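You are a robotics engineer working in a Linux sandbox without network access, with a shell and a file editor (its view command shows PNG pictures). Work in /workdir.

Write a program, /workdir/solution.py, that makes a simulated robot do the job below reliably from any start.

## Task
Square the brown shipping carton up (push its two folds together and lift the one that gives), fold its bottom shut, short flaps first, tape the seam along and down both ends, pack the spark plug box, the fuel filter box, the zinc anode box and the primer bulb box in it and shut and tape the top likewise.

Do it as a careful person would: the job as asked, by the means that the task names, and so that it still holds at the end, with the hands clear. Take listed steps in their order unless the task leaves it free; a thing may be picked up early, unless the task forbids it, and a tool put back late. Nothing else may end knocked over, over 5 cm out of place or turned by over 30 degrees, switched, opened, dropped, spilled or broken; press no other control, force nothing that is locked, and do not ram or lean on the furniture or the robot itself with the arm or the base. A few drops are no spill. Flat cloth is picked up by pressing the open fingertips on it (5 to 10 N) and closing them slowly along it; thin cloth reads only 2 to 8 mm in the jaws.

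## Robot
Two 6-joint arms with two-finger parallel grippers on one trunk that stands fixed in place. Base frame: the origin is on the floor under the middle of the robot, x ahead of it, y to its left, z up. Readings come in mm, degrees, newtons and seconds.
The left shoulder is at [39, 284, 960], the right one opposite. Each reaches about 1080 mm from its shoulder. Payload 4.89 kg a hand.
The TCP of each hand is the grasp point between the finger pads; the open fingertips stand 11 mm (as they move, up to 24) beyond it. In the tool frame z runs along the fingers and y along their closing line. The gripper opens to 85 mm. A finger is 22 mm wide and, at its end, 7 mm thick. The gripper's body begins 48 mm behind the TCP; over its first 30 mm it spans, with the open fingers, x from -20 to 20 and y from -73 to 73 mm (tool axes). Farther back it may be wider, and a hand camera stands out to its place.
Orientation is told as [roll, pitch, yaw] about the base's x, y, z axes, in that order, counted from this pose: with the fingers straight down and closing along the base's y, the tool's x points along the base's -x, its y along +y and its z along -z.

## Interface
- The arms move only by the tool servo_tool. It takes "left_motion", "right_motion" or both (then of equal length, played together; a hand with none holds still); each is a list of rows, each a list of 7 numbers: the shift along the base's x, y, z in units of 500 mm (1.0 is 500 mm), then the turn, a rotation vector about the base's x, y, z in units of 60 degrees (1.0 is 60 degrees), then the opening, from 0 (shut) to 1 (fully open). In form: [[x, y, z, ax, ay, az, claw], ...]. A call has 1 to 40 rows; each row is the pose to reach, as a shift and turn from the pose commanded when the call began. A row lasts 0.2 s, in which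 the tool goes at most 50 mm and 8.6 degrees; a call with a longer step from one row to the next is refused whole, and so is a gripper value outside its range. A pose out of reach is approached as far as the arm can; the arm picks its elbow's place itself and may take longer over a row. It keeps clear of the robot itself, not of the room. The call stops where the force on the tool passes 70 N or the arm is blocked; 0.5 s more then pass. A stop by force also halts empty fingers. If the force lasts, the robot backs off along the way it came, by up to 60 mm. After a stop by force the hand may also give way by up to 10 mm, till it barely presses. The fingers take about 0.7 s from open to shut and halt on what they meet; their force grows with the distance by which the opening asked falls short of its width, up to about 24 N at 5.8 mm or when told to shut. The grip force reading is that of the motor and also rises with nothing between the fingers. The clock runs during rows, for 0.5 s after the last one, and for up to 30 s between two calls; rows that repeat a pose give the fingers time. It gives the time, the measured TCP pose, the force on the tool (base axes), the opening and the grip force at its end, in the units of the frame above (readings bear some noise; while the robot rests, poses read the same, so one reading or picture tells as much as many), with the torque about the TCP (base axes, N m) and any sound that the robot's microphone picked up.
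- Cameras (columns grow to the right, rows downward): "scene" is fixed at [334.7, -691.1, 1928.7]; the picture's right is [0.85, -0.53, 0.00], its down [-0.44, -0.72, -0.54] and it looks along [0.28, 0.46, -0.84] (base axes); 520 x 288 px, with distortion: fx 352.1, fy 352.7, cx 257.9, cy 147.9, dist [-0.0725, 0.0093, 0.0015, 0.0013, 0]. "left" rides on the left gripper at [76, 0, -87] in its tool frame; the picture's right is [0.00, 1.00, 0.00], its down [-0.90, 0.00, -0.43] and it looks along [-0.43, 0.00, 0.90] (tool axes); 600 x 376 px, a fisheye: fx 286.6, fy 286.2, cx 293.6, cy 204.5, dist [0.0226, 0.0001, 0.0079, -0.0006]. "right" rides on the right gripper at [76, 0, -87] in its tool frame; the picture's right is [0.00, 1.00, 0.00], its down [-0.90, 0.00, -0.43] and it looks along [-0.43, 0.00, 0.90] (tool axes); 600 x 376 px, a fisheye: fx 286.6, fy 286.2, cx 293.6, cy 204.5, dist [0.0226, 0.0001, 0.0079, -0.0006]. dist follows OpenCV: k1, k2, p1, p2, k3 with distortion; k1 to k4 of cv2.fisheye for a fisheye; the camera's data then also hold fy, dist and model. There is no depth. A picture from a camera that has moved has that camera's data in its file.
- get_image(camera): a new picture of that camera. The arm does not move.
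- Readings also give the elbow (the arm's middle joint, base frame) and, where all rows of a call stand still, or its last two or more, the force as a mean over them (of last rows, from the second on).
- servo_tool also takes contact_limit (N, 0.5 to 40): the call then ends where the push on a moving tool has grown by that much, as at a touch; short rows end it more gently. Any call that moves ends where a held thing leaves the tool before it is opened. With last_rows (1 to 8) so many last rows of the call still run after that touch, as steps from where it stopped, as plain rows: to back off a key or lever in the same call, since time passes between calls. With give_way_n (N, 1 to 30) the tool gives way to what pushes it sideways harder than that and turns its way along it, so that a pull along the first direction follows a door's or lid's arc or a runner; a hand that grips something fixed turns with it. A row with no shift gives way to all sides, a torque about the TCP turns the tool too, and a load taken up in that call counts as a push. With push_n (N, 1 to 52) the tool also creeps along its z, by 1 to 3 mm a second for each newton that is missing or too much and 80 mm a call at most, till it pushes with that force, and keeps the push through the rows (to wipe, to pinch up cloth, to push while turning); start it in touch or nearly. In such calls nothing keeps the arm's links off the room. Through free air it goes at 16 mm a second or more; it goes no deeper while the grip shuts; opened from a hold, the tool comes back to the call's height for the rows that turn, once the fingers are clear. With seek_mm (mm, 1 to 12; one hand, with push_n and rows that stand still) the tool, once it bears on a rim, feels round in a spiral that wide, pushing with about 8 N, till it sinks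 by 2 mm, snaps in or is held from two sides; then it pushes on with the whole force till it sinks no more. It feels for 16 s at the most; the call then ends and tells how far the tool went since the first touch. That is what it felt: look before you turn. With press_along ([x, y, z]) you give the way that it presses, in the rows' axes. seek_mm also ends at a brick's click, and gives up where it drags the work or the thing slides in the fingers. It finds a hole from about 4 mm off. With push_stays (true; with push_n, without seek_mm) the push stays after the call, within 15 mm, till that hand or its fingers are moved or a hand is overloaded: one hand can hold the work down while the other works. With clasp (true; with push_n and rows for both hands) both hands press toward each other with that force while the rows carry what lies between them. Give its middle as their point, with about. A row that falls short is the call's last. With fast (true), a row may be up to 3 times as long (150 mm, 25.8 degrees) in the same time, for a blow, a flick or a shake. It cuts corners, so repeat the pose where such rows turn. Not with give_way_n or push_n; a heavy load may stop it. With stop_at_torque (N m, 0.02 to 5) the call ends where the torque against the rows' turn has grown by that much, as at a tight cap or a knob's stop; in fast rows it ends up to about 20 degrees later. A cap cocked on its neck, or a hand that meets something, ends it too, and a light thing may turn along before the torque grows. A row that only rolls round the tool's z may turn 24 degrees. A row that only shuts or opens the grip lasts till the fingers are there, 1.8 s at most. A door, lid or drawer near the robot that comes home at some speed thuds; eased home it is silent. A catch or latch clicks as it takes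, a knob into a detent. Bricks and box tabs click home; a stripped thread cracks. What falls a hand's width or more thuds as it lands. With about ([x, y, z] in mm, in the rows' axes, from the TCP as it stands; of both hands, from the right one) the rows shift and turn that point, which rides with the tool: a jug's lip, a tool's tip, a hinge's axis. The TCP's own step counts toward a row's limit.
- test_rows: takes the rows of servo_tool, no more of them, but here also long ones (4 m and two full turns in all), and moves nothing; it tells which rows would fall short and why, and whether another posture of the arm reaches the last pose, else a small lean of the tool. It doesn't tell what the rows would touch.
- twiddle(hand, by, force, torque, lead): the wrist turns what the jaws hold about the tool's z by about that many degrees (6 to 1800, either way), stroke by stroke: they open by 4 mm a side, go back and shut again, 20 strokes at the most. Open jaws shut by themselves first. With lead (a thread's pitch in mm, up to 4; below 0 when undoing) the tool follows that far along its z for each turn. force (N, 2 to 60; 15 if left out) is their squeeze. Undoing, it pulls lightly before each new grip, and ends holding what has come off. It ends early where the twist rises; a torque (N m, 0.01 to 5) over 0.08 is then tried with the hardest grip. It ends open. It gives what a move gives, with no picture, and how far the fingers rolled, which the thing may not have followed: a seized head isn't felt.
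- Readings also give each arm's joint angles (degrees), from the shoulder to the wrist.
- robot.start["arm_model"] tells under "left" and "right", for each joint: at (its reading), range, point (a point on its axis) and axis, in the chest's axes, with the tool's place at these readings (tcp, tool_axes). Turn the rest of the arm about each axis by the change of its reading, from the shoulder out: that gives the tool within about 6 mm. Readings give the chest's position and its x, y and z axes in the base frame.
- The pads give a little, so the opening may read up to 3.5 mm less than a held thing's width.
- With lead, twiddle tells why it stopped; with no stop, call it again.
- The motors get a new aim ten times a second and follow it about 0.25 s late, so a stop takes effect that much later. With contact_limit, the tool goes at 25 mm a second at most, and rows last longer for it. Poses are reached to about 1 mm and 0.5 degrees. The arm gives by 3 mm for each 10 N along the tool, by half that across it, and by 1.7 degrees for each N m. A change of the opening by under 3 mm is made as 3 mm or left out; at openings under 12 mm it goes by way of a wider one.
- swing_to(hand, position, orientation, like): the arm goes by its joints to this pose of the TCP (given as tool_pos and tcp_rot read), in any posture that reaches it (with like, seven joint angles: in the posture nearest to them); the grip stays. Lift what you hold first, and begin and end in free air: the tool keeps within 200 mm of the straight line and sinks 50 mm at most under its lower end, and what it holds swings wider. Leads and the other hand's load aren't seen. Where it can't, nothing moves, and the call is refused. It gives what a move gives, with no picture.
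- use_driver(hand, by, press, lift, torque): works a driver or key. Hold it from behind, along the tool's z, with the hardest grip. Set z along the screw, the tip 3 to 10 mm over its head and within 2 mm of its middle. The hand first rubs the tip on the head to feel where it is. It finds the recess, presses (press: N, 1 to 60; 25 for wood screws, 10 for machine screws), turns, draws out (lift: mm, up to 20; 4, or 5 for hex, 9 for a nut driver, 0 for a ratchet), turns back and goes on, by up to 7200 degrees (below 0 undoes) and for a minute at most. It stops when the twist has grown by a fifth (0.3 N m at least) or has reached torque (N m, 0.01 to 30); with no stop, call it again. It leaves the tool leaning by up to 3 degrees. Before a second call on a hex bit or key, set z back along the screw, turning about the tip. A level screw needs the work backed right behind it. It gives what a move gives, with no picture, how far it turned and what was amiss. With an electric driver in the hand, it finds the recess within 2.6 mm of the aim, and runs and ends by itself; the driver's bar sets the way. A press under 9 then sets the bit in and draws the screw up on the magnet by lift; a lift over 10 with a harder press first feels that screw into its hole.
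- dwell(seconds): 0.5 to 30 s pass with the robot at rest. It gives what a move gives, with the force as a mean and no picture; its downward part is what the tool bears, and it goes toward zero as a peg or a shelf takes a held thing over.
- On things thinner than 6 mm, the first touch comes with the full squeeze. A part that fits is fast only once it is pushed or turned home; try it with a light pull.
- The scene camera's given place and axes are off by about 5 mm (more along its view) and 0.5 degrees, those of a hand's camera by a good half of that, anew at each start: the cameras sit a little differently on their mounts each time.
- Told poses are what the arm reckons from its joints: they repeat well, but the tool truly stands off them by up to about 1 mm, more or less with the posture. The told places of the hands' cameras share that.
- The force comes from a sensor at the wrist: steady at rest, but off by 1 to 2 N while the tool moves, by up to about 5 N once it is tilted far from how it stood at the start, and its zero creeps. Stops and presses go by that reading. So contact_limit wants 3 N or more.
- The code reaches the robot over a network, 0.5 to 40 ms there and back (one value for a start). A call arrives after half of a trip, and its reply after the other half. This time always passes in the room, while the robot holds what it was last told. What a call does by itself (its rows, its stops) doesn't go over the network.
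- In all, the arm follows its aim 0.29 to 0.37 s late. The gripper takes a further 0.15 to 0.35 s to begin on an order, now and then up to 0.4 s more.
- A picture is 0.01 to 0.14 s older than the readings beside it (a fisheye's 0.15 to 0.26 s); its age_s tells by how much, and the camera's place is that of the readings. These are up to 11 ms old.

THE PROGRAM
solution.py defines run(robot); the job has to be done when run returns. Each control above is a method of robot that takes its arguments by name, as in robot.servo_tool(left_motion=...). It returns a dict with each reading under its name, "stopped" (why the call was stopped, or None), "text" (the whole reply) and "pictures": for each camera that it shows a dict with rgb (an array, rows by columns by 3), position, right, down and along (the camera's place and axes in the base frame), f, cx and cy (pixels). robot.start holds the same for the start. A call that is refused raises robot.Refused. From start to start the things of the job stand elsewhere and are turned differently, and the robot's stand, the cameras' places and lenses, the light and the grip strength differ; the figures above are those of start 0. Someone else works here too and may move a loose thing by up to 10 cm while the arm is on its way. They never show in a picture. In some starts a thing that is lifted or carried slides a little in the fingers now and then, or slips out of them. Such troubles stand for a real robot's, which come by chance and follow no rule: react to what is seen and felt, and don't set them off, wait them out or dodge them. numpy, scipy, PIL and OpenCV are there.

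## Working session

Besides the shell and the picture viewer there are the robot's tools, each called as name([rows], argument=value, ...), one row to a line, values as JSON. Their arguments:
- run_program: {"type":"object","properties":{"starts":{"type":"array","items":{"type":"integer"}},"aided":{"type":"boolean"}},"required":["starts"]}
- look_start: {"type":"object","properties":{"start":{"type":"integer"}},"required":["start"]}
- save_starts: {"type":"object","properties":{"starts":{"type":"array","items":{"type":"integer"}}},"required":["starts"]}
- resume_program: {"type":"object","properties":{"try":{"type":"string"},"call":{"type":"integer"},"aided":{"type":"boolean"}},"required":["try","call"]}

Start 0 reads:
time: 0.0
left_tool_pos: [669.3, 189.9, 1036.1]
left_tcp_rot: [0.0, 0.0, 0.0]
left_ft_force: [0.0, 0.0, 0.0]
left_moment: [0.0, 0.0, 0.0]
left_grip_width: 85.1
left_gripper_force: 0.2
left_joint angles: [8.8, 21.1, 0.0, 80.4, 101.5, 90.0, 8.8]
left_elbow: [210.0, 390.1, 1356.0]
right_tool_pos: [524.2, -346.1, 1008.3]
right_tcp_rot: [0.0, 0.0, 0.0]
right_ft_force: [0.0, 0.0, 0.0]
right_moment: [0.0, 0.0, 0.0]
right_grip_width: 85.1
right_gripper_force: 0.1
right_joint angles: [-7.5, -2.4, 0.0, 112.4, 110.1, 90.0, -7.5]
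right_elbow: [43.1, -410.8, 1384.9]
chest position: [-0.0, -0.0, 960.3]
chest axes: [[1.0, 0.0, 0.0], [0.0, 1.0, 0.0], [0.0, 0.0, 1.0]]
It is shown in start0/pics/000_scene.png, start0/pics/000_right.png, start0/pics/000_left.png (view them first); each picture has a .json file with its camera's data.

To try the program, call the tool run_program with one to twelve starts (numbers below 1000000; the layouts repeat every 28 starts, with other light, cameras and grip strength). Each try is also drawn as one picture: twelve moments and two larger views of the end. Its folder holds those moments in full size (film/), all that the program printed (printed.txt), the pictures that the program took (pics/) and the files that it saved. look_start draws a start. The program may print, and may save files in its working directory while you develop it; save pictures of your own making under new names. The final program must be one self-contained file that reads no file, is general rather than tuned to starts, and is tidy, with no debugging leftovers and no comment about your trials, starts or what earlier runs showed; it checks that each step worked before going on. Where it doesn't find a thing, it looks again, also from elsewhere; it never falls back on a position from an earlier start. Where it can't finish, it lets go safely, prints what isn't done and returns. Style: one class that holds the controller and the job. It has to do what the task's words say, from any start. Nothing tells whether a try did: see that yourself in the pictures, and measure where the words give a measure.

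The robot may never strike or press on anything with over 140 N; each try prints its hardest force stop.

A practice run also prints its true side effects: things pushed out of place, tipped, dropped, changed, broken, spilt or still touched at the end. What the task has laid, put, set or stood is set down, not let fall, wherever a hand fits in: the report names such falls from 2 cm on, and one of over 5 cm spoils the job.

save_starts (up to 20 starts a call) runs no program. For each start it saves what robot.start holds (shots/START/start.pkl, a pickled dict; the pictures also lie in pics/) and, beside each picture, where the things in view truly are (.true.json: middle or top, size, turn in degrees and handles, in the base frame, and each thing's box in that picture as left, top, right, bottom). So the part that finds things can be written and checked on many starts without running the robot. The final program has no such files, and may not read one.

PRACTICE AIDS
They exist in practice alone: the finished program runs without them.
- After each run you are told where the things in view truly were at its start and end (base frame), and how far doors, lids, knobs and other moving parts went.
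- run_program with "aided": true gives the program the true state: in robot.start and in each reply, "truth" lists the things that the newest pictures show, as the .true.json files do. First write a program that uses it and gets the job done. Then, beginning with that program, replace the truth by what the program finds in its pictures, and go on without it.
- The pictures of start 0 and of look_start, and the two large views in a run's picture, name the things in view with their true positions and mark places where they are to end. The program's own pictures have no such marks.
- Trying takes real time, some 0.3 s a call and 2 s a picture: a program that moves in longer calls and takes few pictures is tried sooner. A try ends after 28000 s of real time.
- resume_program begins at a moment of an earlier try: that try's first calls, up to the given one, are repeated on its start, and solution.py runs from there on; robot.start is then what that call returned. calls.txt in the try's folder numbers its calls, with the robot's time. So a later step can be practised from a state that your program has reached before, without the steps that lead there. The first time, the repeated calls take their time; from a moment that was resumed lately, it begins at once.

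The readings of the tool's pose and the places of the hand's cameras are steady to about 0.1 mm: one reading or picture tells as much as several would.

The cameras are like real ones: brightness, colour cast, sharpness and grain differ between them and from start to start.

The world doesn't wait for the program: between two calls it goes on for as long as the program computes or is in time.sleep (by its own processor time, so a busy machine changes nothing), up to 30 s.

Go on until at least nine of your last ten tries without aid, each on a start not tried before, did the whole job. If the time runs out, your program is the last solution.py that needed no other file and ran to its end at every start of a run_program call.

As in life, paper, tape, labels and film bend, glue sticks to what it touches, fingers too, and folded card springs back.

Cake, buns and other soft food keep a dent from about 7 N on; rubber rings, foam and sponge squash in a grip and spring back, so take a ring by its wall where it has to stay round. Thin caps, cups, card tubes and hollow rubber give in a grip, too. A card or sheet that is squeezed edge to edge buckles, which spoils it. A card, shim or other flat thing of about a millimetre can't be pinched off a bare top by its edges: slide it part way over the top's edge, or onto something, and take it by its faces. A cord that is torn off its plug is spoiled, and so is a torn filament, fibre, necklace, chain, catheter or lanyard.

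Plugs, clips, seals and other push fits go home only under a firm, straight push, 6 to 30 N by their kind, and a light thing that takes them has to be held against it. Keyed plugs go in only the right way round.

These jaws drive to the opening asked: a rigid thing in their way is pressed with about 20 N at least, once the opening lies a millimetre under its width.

```bash
cd /workdir; ls -laR . | head -50; cat start0/pics/*.json; nproc; free -g; python3 -V
```

```text
.:
total 16
drwxr-xr-x  4 agent agent 4096 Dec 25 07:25 .
drwxr-xr-x 22 root  root  4096 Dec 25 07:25 ..
drwxr-xr-x  2 agent agent 4096 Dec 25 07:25 pics
drwxr-xr-x  3 agent agent 4096 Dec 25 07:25 start0

./pics:
total 8
drwxr-xr-x 2 agent agent 4096 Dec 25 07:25 .
drwxr-xr-x 4 agent agent 4096 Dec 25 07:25 ..

./start0:
total 12
drwxr-xr-x 3 agent agent 4096 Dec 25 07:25 .
drwxr-xr-x 4 agent agent 4096 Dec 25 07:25 ..
drwxr-xr-x 2 agent agent 4096 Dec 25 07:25 pics

./start0/pics:
total 896
drwxr-xr-x 2 agent agent   4096 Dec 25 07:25 .
drwxr-xr-x 3 agent agent   4096 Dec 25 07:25 ..
-rw-r--r-- 1 agent agent    271 Jan  1  1970 000_left.json
-rw-r--r-- 1 agent agent 337708 Jan  1  1970 000_left.png
-rw-r--r-- 1 agent agent    271 Jan  1  1970 000_right.json
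-rw-r--r-- 1 agent agent 288355 Jan  1  1970 000_right.png
-rw-r--r-- 1 agent agent    274 Jan  1  1970 000_scene.json
-rw-r--r-- 1 agent agent 263895 Jan  1  1970 000_scene.png
{"position": [593.2, 190.3, 1122.3], "right": [-0.0009, 1.0, -0.0007], "down": [0.9026, 0.0011, 0.4304], "along": [0.4304, -0.0002, -0.9026], "f": 286.6, "cx": 293.6, "cy": 204.5, "fy": 286.2, "dist": [0.0226, 0.0001, 0.0079, -0.0006], "model": "fisheye", "age_s": 0.159}{"position": [447.9, -346.6, 1096.2], "right": [-0.0016, 1.0, -0.0007], "down": [0.9027, 0.0018, 0.4303], "along": [0.4303, 0.0001, -0.9027], "f": 286.6, "cx": 293.6, "cy": 204.5, "fy": 286.2, "dist": [0.0226, 0.0001, 0.0079, -0.0006], "model": "fisheye", "age_s": 0.188}{"position": [334.7, -691.1, 1928.7], "right": [0.8494, -0.5278, 0.0], "down": [-0.4448, -0.7159, -0.5381], "along": [0.284, 0.4571, -0.8429], "f": 352.1, "cx": 257.9, "cy": 147.9, "fy": 352.7, "dist": [-0.0725, 0.0093, 0.0015, 0.0013, 0], "model": "radial", "age_s": 0.093}2
               total        used        free      shared  buff/cache   available
Mem:               3           0           3           0           0           3
Swap:              0           0           0
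Python 3.13.15
```

View /workdir/start0/pics/000_scene.png

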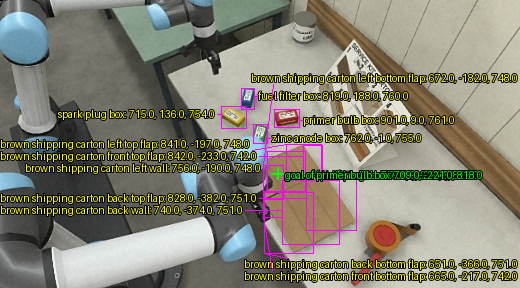

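View /workdir/start0/pics/000_right.png

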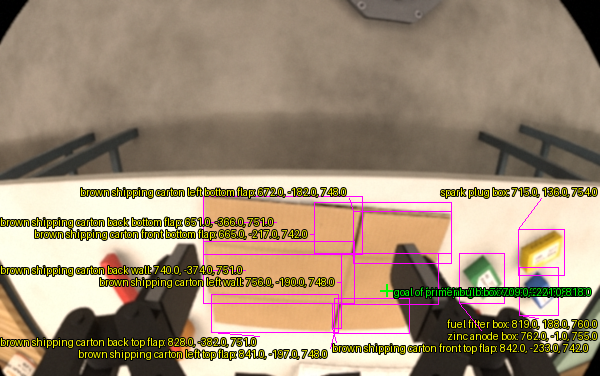

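View /workdir/start0/pics/000_left.png

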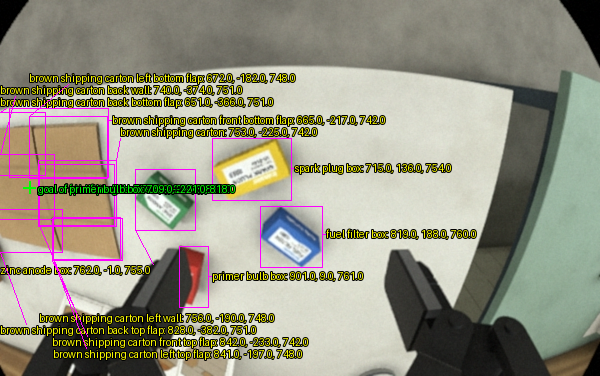

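save_starts(starts=[0,1,2,3,4,5,6,7,8,9,10,11,12,13,14,15,16,17,18,19])

```text
shots/0: start.pkl, pics/000_scene.true.json, pics/000_right.true.json, pics/000_left.true.json
shots/1: start.pkl, pics/000_scene.true.json, pics/000_right.true.json, pics/000_left.true.json
shots/2: start.pkl, pics/000_scene.true.json, pics/000_right.true.json, pics/000_left.true.json
shots/3: start.pkl, pics/000_scene.true.json, pics/000_right.true.json, pics/000_left.true.json
shots/4: start.pkl, pics/000_scene.true.json, pics/000_right.true.json, pics/000_left.true.json
shots/5: start.pkl, pics/000_scene.true.json, pics/000_right.true.json, pics/000_left.true.json
shots/6: start.pkl, pics/000_scene.true.json, pics/000_right.true.json, pics/000_left.true.json
shots/7: start.pkl, pics/000_scene.true.json, pics/000_right.true.json, pics/000_left.true.json
shots/8: start.pkl, pics/000_scene.true.json, pics/000_right.true.json, pics/000_left.true.json
shots/9: start.pkl, pics/000_scene.true.json, pics/000_right.true.json, pics/000_left.true.json
shots/10: start.pkl, pics/000_scene.true.json, pics/000_right.true.json, pics/000_left.true.json
shots/11: start.pkl, pics/000_scene.true.json, pics/000_right.true.json, pics/000_left.true.json
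shots/12: start.pkl, pics/000_scene.true.json, pics/000_right.true.json, pics/000_left.true.json
shots/13: start.pkl, pics/000_scene.true.json, pics/000_right.true.json, pics/000_left.true.json
shots/14: start.pkl, pics/000_scene.true.json, pics/000_right.true.json, pics/000_left.true.json
shots/15: start.pkl, pics/000_scene.true.json, pics/000_right.true.json, pics/000_left.true.json
shots/16: start.pkl, pics/000_scene.true.json, pics/000_right.true.json, pics/000_left.true.json
shots/17: start.pkl, pics/000_scene.true.json, pics/000_right.true.json, pics/000_left.true.json
shots/18: start.pkl, pics/000_scene.true.json, pics/000_right.true.json, pics/000_left.true.json
shots/19: start.pkl, pics/000_scene.true.json, pics/000_right.true.json, pics/000_left.true.json
```

look_start(start=1)

```text
time: 0.0
left_tool_pos: [637.7, 239.0, 1054.3]
left_tcp_rot: [0.0, -0.1, -0.1]
left_ft_force: [0.0, 0.0, 0.0]
left_moment: [0.0, 0.0, 0.0]
left_grip_width: 85.0
left_gripper_force: 0.0
left_joint angles: [4.6, 14.4, 0.0, 86.7, 101.2, 90.0, 4.5]
left_elbow: [165.0, 405.1, 1372.0]
right_tool_pos: [610.3, -339.2, 1019.1]
right_tcp_rot: [0.3, -0.3, -0.2]
right_ft_force: [0.0, 0.0, 0.0]
right_moment: [0.0, 0.0, 0.0]
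right_grip_width: 85.0
right_gripper_force: 0.0
right_joint angles: [-5.7, 8.8, 0.0, 98.9, 107.9, 89.7, -5.6]
right_elbow: [125.0, -420.0, 1379.8]
chest position: [-0.2, -0.1, 960.1]
chest axes: [[1.0, -0.0004, 0.0], [0.0004, 1.0, 0.0], [0.0, 0.0, 1.0]]
pictures: runs/002_start1/pics/000_scene.png, runs/002_start1/pics/000_right.png, runs/002_start1/pics/000_left.png
```

```bash
cd /workdir; ls shots/0 shots/0/pics; python3 -c "
import json
d=json.load(open('shots/0/pics/000_scene.true.json'))
for t in (d if isinstance(d,list) else d.items()): print(t)
import pickle
s=pickle.load(open('shots/0/start.pkl','rb'))
for k,v in s.items():
    if k!='pictures': print(k, v)
print({k:(list(v.keys())) for k,v in s['pictures'].items()})
"; pip list 2>/dev/null
```

```text
shots/0:
pics
start.pkl

shots/0/pics:
000_left.json
000_left.png
000_left.true.json
000_right.json
000_right.png
000_right.true.json
000_scene.json
000_scene.png
000_scene.true.json
('time_s', 0.0)
('things', [{'name': 'brown shipping carton', 'centre': [753.0, -225.0, 742.0], 'size': [220.0, 101.0, 4.0], 'yaw': -95.0, 'tilt': 0, 'foot_top_z': [740.0, 743.0]}, {'name': 'spark plug box', 'centre': [715.0, 136.0, 754.0], 'size': [92.0, 50.0, 28.0], 'yaw': -68.0, 'tilt': 0, 'foot_top_z': [740.0, 768.0], 'box': [221, 106, 246, 128]}, {'name': 'brown shipping carton inside', 'top': [709.0, -221.0, 818.0], 'size': [208.0, 138.0], 'yaw': -95.0}, {'name': 'fuel filter box', 'centre': [819.0, 188.0, 760.0], 'size': [80.0, 42.0, 40.0], 'yaw': -132.0, 'tilt': 0, 'foot_top_z': [740.0, 780.0], 'box': [241, 88, 254, 109]}, {'name': 'zinc anode box', 'centre': [762.0, -1.0, 755.0], 'size': [75.0, 48.0, 30.0], 'yaw': -135.0, 'tilt': 0, 'foot_top_z': [740.0, 770.0], 'box': [253, 124, 267, 143]}, {'name': 'primer bulb box', 'centre':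 [901.0, 9.0, 761.0], 'size': [90.0, 45.0, 42.0], 'yaw': -19.0, 'tilt': 0, 'foot_top_z': [740.0, 782.0], 'box': [274, 109, 299, 127]}, {'name': 'brown shipping carton back bottom flap', 'centre': [651.0, -366.0, 751.0], 'handles': [[618.0, -399.0, 751.0]], 'moves': 'turns', 'axis': [-0.09, -1.0, 0.0], 'pivot': [689.0, -369.0, 751.0], 'now': 0.0, 'shut_open': [90.0, 0.0], 'box': [264, 192, 313, 253]}, {'name': 'brown shipping carton front bottom flap', 'centre': [665.0, -217.0, 742.0], 'handles': [[638.0, -178.0, 742.0]], 'moves': 'turns', 'axis': [0.09, 1.0, 0.0], 'pivot': [703.0, -220.0, 742.0], 'now': 0.0, 'shut_open': [90.0, 0.0], 'box': [263, 191, 282, 217]}, {'name': 'brown shipping carton back wall', 'centre': [740.0, -374.0, 751.0], 'moves': 'turns', 'axis': [-1.0, 0.09, 0.0], 'pivot': [730.0, -483.0, 749.0], 'now': 178.0, 'shut_open': [90.0, 0.0], 'box': [282, 180, 339, 244]}, {'name': 'brown shipping carton left bottom flap', 'centre': [672.0, -182.0, 748.0], 'handles': [[640.0, -203.0, 749.0]], 'moves': 'turns', 'axis': [-0.09, -1.0, 0.03], 'pivot': [710.0, -185.0, 748.0], 'now': 0.0, 'shut_open': [90.0, 0.0], 'box': [263, 165, 283, 199]}, {'name': 'brown shipping carton left wall', 'centre': [756.0, -190.0, 748.0], 'moves': 'turns', 'axis': [-1.0, 0.09, 0.0], 'pivot': [750.0, -264.0, 749.0], 'now': 2.0, 'shut_open': [90.0, 0.0], 'box': [267, 151, 305, 191]}, {'name': 'brown shipping carton back top flap', 'centre': [828.0, -382.0, 751.0], 'handles': [[858.0, -385.0, 751.0]], 'moves': 'turns', 'axis': [0.09, 1.0, 0.0], 'pivot': [790.0, -379.0, 751.0], 'now': 0.0, 'shut_open': [90.0, 0.0], 'box': [306, 173, 356, 230]}, {'name': 'brown shipping carton front top flap', 'centre': [842.0, -233.0, 742.0], 'handles': [[871.0, -235.0, 742.0]], 'moves': 'turns', 'axis':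 [-0.09, -1.0, 0.0], 'pivot': [804.0, -229.0, 742.0], 'now': 0.0, 'shut_open': [90.0, 0.0], 'box': [303, 145, 322, 180]}, {'name': 'brown shipping carton left top flap', 'centre': [841.0, -197.0, 748.0], 'handles': [[871.0, -200.0, 748.0]], 'moves': 'turns', 'axis': [0.09, 1.0, -0.03], 'pivot': [803.0, -194.0, 748.0], 'now': 0.0, 'shut_open': [90.0, 0.0], 'box': [286, 144, 321, 180]}])
stopped None
text time: 0.0
left_tool_pos: [669.3, 189.9, 1036.1]
left_tcp_rot: [0.0, 0.0, 0.0]
left_ft_force: [0.0, 0.0, 0.0]
left_moment: [0.0, 0.0, 0.0]
left_grip_width: 85.1
left_gripper_force: 0.2
left_joint angles: [8.8, 21.1, 0.0, 80.4, 101.5, 90.0, 8.8]
left_elbow: [210.0, 390.1, 1356.0]
right_tool_pos: [524.2, -346.1, 1008.3]
right_tcp_rot: [0.0, 0.0, 0.0]
right_ft_force: [0.0, 0.0, 0.0]
right_moment: [0.0, 0.0, 0.0]
right_grip_width: 85.1
right_gripper_force: 0.1
right_joint angles: [-7.5, -2.4, 0.0, 112.4, 110.1, 90.0, -7.5]
right_elbow: [43.1, -410.8, 1384.9]
chest position: [-0.0, -0.0, 960.3]
chest axes: [[1.0, 0.0, 0.0], [0.0, 1.0, 0.0], [0.0, 0.0, 1.0]]
time 0.0
left_tool_pos [669.3, 189.9, 1036.1]
left_tcp_rot [0.0, 0.0, 0.0]
left_ft_force [0.0, 0.0, 0.0]
left_moment [0.0, 0.0, 0.0]
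left_grip_width 85.1
left_gripper_force 0.2
left_joint angles [8.8, 21.1, 0.0, 80.4, 101.5, 90.0, 8.8]
left_elbow [210.0, 390.1, 1356.0]
right_tool_pos [524.2, -346.1, 1008.3]
right_tcp_rot [0.0, 0.0, 0.0]
right_ft_force [0.0, 0.0, 0.0]
right_moment [0.0, 0.0, 0.0]
right_grip_width 85.1
right_gripper_force 0.1
right_joint angles [-7.5, -2.4, 0.0, 112.4, 110.1, 90.0, -7.5]
right_elbow [43.1, -410.8, 1384.9]
chest position [-0.0, -0.0, 960.3]
chest axes [[1.0, 0.0, 0.0], [0.0, 1.0, 0.0], [0.0, 0.0, 1.0]]
arm_model {'left': {'at': [8.82, 21.15, 0.0, 80.39, 101.54, 89.99, 8.81], 'range': [[-170.0, 170.0], [-95.0, 112.0], [0.0, 0.0], [2.0, 164.0], [-66.0, 273.0], [-170.0, 170.0], [-175.0, 175.0]], 'point': [[60.0, 420.0, 0.0], [38.8, 283.6, 0.0], [38.8, 283.6, 0.0], [210.4, 389.6, 396.4], [590.0, 330.7, 318.0], [570.5, 205.2, 318.0], [669.3, 189.9, 218.0]], 'axis': [[0.0, 0.0, -1.0], [0.1533, 0.9882, 0.0], [0.0, 0.0, 0.0], [0.1533, 0.9882, 0.0], [-0.1533, -0.9882, 0.0], [0.9882, -0.1533, 0.0001], [-0.0001, 0.0003, 1.0]], 'slides': [False, False, False, False, False, False, False], 'tcp': [669.4, 189.8, 76.0], 'tool_axes': [[-1.0, 0.0002, -0.0001], [0.0002, 1.0, -0.0003], [0.0001, -0.0003, -1.0]]}, 'right': {'at': [-7.51, -2.38, 0.0, 112.43, 110.06, 90.0, -7.54], 'range': [[-170.0, 170.0], [-95.0, 112.0], [0.0, 0.0], [2.0, 164.0], [-66.0, 273.0], [-170.0, 170.0], [-175.0, 175.0]], 'point': [[60.0, -420.0, 0.0], [78.0, -283.2, 0.0], [78.0, -283.2, 0.0], [43.4, -410.8, 424.6], [408.5, -458.9, 290.2], [425.1, -333.0, 290.2], [524.3, -346.0, 190.3]], 'axis': [[0.0, 0.0, 1.0], [0.1306, 0.9914, 0.0], [0.0, 0.0, 0.0], [0.1306, 0.9914, 0.0], [-0.1306, -0.9914, 0.0], [-0.9914, 0.1306, -0.0002], [0.0002, -0.0001, -1.0]], 'slides': [False, False, False, False, False, False, False], 'tcp':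 [524.3, -346.0, 48.2], 'tool_axes': [[-1.0, -0.0006, -0.0002], [-0.0006, 1.0, -0.0001], [0.0002, -0.0001, -1.0]]}}
{'scene': ['position', 'right', 'down', 'along', 'f', 'cx', 'cy', 'fy', 'dist', 'model', 'age_s', 'rgb'], 'right': ['position', 'right', 'down', 'along', 'f', 'cx', 'cy', 'fy', 'dist', 'model', 'age_s', 'rgb'], 'left': ['position', 'right', 'down', 'along', 'f', 'cx', 'cy', 'fy', 'dist', 'model', 'age_s', 'rgb']}
```

save_starts(starts=[20,21,22,23,24,25,26,27])

```text
shots/20: start.pkl, pics/000_scene.true.json, pics/000_right.true.json, pics/000_left.true.json
shots/21: start.pkl, pics/000_scene.true.json, pics/000_right.true.json, pics/000_left.true.json
shots/22: start.pkl, pics/000_scene.true.json, pics/000_right.true.json, pics/000_left.true.json
shots/23: start.pkl, pics/000_scene.true.json, pics/000_right.true.json, pics/000_left.true.json
shots/24: start.pkl, pics/000_scene.true.json, pics/000_right.true.json, pics/000_left.true.json
shots/25: start.pkl, pics/000_scene.true.json, pics/000_right.true.json, pics/000_left.true.json
shots/26: start.pkl, pics/000_scene.true.json, pics/000_right.true.json, pics/000_left.true.json
shots/27: start.pkl, pics/000_scene.true.json, pics/000_right.true.json, pics/000_left.true.json
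```

```bash
cd /workdir; python3 -c "
import numpy, scipy, cv2, PIL; print(numpy.__version__, scipy.__version__, cv2.__version__, PIL.__version__)
try:
    import matplotlib; print('mpl')
except Exception as e: print(e)
"
mkdir -p v; cat > mont.py <<'E'
import pickle,cv2,numpy as np,sys
def load(s): return pickle.load(open(f'shots/{s}/start.pkl','rb'))
if __name__=='__main__':
    for k in range(0,28,14):
        ims=[load(s)['pictures']['scene']['rgb'] for s in range(k,k+14)]+[np.zeros((288,520,3),np.uint8)]
        M=np.vstack([np.hstack(ims[i*3:i*3+3]) for i in range(5)])
        cv2.imwrite(f'v/m{k}.png',M[:,:,::-1])
    s=load(0)
    cv2.imwrite('v/s0.png',cv2.resize(s['pictures']['scene']['rgb'][:,:,::-1],None,fx=3,fy=3,interpolation=cv2.INTER_CUBIC))
E
python3 mont.py
python3 - <<'E'
import json
for s in range(28):
    seen={}
    for c in ['scene','left','right']:
        for t in json.load(open(f'/workdir/shots/{s}/pics/000_{c}.true.json'))['things']:
            seen[t['name']]=t
    o=f'{s}: '
    for n,t in seen.items():
        if 'size' in t: o+=f"{n.replace('brown shipping ','')[:13]} {[int(x) for x in t.get('centre',t.get('top'))]} {[int(x) for x in t['size']]} {int(t['yaw'])}; "
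    print(o)
E
```

```text
2.3.5 1.16.1 4.12.0 12.3.0
No module named 'matplotlib'
0: carton [753, -225, 742] [220, 101, 4] -95; spark plug bo [715, 136, 754] [92, 50, 28] -68; carton inside [709, -221, 818] [208, 138] -95; fuel filter b [819, 188, 760] [80, 42, 40] -132; zinc anode bo [762, -1, 755] [75, 48, 30] -135; primer bulb b [901, 9, 761] [90, 45, 42] -19; 
1: carton [784, -94, 742] [220, 101, 4] -67; spark plug bo [656, 81, 754] [92, 50, 28] -169; carton inside [743, -111, 818] [208, 138] -67; fuel filter b [654, 192, 760] [80, 42, 40] 12; zinc anode bo [763, 149, 755] [75, 48, 30] -86; primer bulb b [893, 122, 761] [90, 45, 42] -168; red tape gun [835, -455, 769] [307, 125, 58] 15; 
2: carton [740, -147, 742] [220, 101, 4] -67; spark plug bo [799, 163, 754] [92, 50, 28] -113; carton inside [699, -165, 818] [208, 138] -67; fuel filter b [762, 292, 760] [80, 42, 40] -69; zinc anode bo [849, 45, 755] [75, 48, 30] -157; primer bulb b [923, 169, 761] [90, 45, 42] 35; 
3: spark plug bo [802, 250, 754] [92, 50, 28] 41; carton inside [808, -217, 818] [208, 138] -111; fuel filter b [865, 143, 760] [80, 42, 40] -90; zinc anode bo [754, 2, 755] [75, 48, 30] -111; primer bulb b [992, -19, 761] [90, 45, 42] 0; 
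4: spark plug bo [681, 80, 754] [92, 50, 28] -11; carton inside [856, -269, 818] [208, 138] -129; fuel filter b [839, 106, 760] [80, 42, 40] -75; zinc anode bo [753, -25, 755] [75, 48, 30] 159; primer bulb b [925, -24, 761] [90, 45, 42] 5; 
5: carton [696, -277, 742] [220, 101, 4] -84; spark plug bo [660, -69, 754] [92, 50, 28] -69; carton inside [651, -282, 818] [208, 138] -84; fuel filter b [757, 162, 760] [80, 42, 40] 151; zinc anode bo [759, -4, 755] [75, 48, 30] 25; primer bulb b [887, 115, 761] [90, 45, 42] 133; 
6: spark plug bo [729, -10, 754] [92, 50, 28] 92; carton inside [784, -209, 818] [208, 138] -93; fuel filter b [957, 154, 760] [80, 42, 40] -145; zinc anode bo [850, 15, 755] [75, 48, 30] -95; primer bulb b [984, -2, 761] [90, 45, 42] -79; 
7: carton [775, -195, 742] [220, 101, 4] -90; spark plug bo [712, 152, 754] [92, 50, 28] -5; carton inside [730, -195, 818] [208, 138] -90; fuel filter b [946, 28, 760] [80, 42, 40] -82; zinc anode bo [862, 147, 755] [75, 48, 30] -146; primer bulb b [820, -14, 761] [90, 45, 42] -118; 
8: carton [771, -197, 742] [220, 101, 4] -76; spark plug bo [647, -5, 754] [92, 50, 28] 112; carton inside [728, -208, 818] [208, 138] -76; fuel filter b [660, 210, 760] [80, 42, 40] 116; zinc anode bo [790, -8, 755] [75, 48, 30] 70; primer bulb b [923, 48, 761] [90, 45, 42] 93; 
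9: carton [883, -220, 742] [220, 101, 4] -79; spark plug bo [797, -5, 754] [92, 50, 28] -101; carton inside [839, -229, 818] [208, 138] -79; fuel filter b [828, 83, 760] [80, 42, 40] -179; zinc anode bo [914, 2, 755] [75, 48, 30] -65; primer bulb b [1014, 162, 761] [90, 45, 42] 103; red tape gun [1009, -564, 769] [307, 125, 58] 12; 
10: spark plug bo [669, 348, 754] [92, 50, 28] 60; carton inside [811, -50, 818] [208, 138] -120; fuel filter b [749, 105, 760] [80, 42, 40] -161; zinc anode bo [732, 202, 755] [75, 48, 30] 119; primer bulb b [904, 153, 761] [90, 45, 42] -60; 
11: carton [825, -45, 742] [220, 101, 4] -90; spark plug bo [794, 121, 754] [92, 50, 28] 87; carton inside [780, -45, 818] [208, 138] -90; fuel filter b [978, 171, 760] [80, 42, 40] -100; zinc anode bo [868, 328, 755] [75, 48, 30] -104; primer bulb b [730, 368, 761] [90, 45, 42] -177; 
12: carton [851, -170, 742] [220, 101, 4] -85; spark plug bo [721, 14, 754] [92, 50, 28] 172; carton inside [807, -175, 818] [208, 138] -85; fuel filter b [833, 143, 760] [80, 42, 40] -58; zinc anode bo [829, 1, 755] [75, 48, 30] -101; primer bulb b [995, 79, 761] [90, 45, 42] 158; 
13: carton [734, -247, 742] [220, 101, 4] -65; spark plug bo [702, -21, 754] [92, 50, 28] -59; carton inside [694, -265, 818] [208, 138] -65; fuel filter b [831, 96, 760] [80, 42, 40] -54; zinc anode bo [950, 32, 755] [75, 48, 30] 73; primer bulb b [654, 147, 761] [90, 45, 42] 57; red tape gun [842, -683, 769] [307, 125, 58] -13; 
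14: carton [747, -220, 742] [220, 101, 4] -80; spark plug bo [707, -7, 754] [92, 50, 28] 90; carton inside [703, -228, 818] [208, 138] -80; fuel filter b [879, 154, 760] [80, 42, 40] 121; zinc anode bo [739, 198, 755] [75, 48, 30] -43; primer bulb b [869, 12, 761] [90, 45, 42] 12; 
15: carton [825, -95, 742] [220, 101, 4] -90; spark plug bo [670, 137, 754] [92, 50, 28] -101; carton inside [780, -95, 818] [208, 138] -90; fuel filter b [805, 282, 760] [80, 42, 40] 24; zinc anode bo [763, 166, 755] [75, 48, 30] 162; primer bulb b [932, 124, 761] [90, 45, 42] -7; red tape gun [844, -506, 769] [307, 125, 58] 10; 
16: carton [810, -209, 742] [220, 101, 4] -65; spark plug bo [850, 27, 754] [92, 50, 28] -81; carton inside [770, -228, 818] [208, 138] -65; fuel filter b [938, 127, 760] [80, 42, 40] 119; zinc anode bo [718, 159, 755] [75, 48, 30] 52; primer bulb b [684, -7, 761] [90, 45, 42] 56; 
17: carton [762, -69, 742] [220, 101, 4] -84; spark plug bo [705, 222, 754] [92, 50, 28] 43; carton inside [718, -73, 818] [208, 138] -84; fuel filter b [877, 264, 760] [80, 42, 40] 112; zinc anode bo [843, 94, 755] [75, 48, 30] 9; primer bulb b [976, 29, 761] [90, 45, 42] -114; 
18: carton [847, -188, 742] [220, 101, 4] -85; spark plug bo [713, -44, 754] [92, 50, 28] -87; carton inside [802, -191, 818] [208, 138] -85; fuel filter b [826, 312, 760] [80, 42, 40] 26; zinc anode bo [817, 152, 755] [75, 48, 30] 30; primer bulb b [869, 35, 761] [90, 45, 42] -142; 
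19: carton [726, -182, 742] [220, 101, 4] -93; spark plug bo [713, 103, 754] [92, 50, 28] -32; carton inside [681, -180, 818] [208, 138] -93; fuel filter b [685, 259, 760] [80, 42, 40] 172; zinc anode bo [789, 223, 755] [75, 48, 30] 17; primer bulb b [861, 38, 761] [90, 45, 42] -10; red tape gun [760, -583, 769] [307, 125, 58] 11; 
20: carton [775, -45, 742] [220, 101, 4] -90; spark plug bo [653, 298, 754] [92, 50, 28] 78; carton inside [730, -45, 818] [208, 138] -90; fuel filter b [782, 233, 760] [80, 42, 40] -82; zinc anode bo [946, 152, 755] [75, 48, 30] -36; primer bulb b [643, 135, 761] [90, 45, 42] 31; red tape gun [794, -456, 769] [307, 125, 58] 10; 
21: carton [818, -153, 742] [220, 101, 4] -87; spark plug bo [758, 38, 754] [92, 50, 28] 30; carton inside [774, -155, 818] [208, 138] -87; fuel filter b [778, 239, 760] [80, 42, 40] -159; zinc anode bo [887, 34, 755] [75, 48, 30] -101; primer bulb b [986, 220, 761] [90, 45, 42] 133; 
22: spark plug bo [802, 308, 754] [92, 50, 28] 88; carton inside [761, -91, 818] [208, 138] -95; fuel filter b [708, 361, 760] [80, 42, 40] -26; zinc anode bo [765, 120, 755] [75, 48, 30] -111; primer bulb b [974, 269, 761] [90, 45, 42] -61; red tape gun [839, -502, 769] [307, 125, 58] -11; 
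23: carton [746, -164, 742] [220, 101, 4] -9; spark plug bo [674, 195, 754] [92, 50, 28] -94; carton inside [739, -208, 818] [208, 138] -9; fuel filter b [755, 340, 760] [80, 42, 40] 177; zinc anode bo [748, 106, 755] [75, 48, 30] -94; primer bulb b [891, 60, 761] [90, 45, 42] 13; red tape gun [801, -428, 769] [307, 125, 58] 36; 
24: spark plug bo [786, 12, 754] [92, 50, 28] 100; carton inside [884, -204, 818] [208, 138] -134; fuel filter b [775, 220, 760] [80, 42, 40] 107; zinc anode bo [884, 6, 755] [75, 48, 30] 157; primer bulb b [822, 114, 761] [90, 45, 42] 26; 
25: spark plug bo [660, 153, 754] [92, 50, 28] -46; carton inside [790, -171, 818] [208, 138] -90; fuel filter b [775, 189, 760] [80, 42, 40] -118; zinc anode bo [912, 170, 755] [75, 48, 30] 11; primer bulb b [813, 44, 761] [90, 45, 42] -135; red tape gun [788, -511, 769] [307, 125, 58] 30; 
26: carton [692, -170, 742] [220, 101, 4] -91; spark plug bo [671, 159, 754] [92, 50, 28] -105; carton inside [648, -169, 818] [208, 138] -91; fuel filter b [839, 160, 760] [80, 42, 40] -105; zinc anode bo [722, 6, 755] [75, 48, 30] 132; primer bulb b [963, 30, 761] [90, 45, 42] 67; 
27: carton [769, -63, 742] [220, 101, 4] -73; spark plug bo [697, 230, 754] [92, 50, 28] -149; carton inside [726, -76, 818] [208, 138] -73; fuel filter b [719, 121, 760] [80, 42, 40] 162; zinc anode bo [997, 259, 755] [75, 48, 30] 134; primer bulb b [841, 196, 761] [90, 45, 42] 23; red tape gun [922, -457, 769] [307, 125, 58] 5; 
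```

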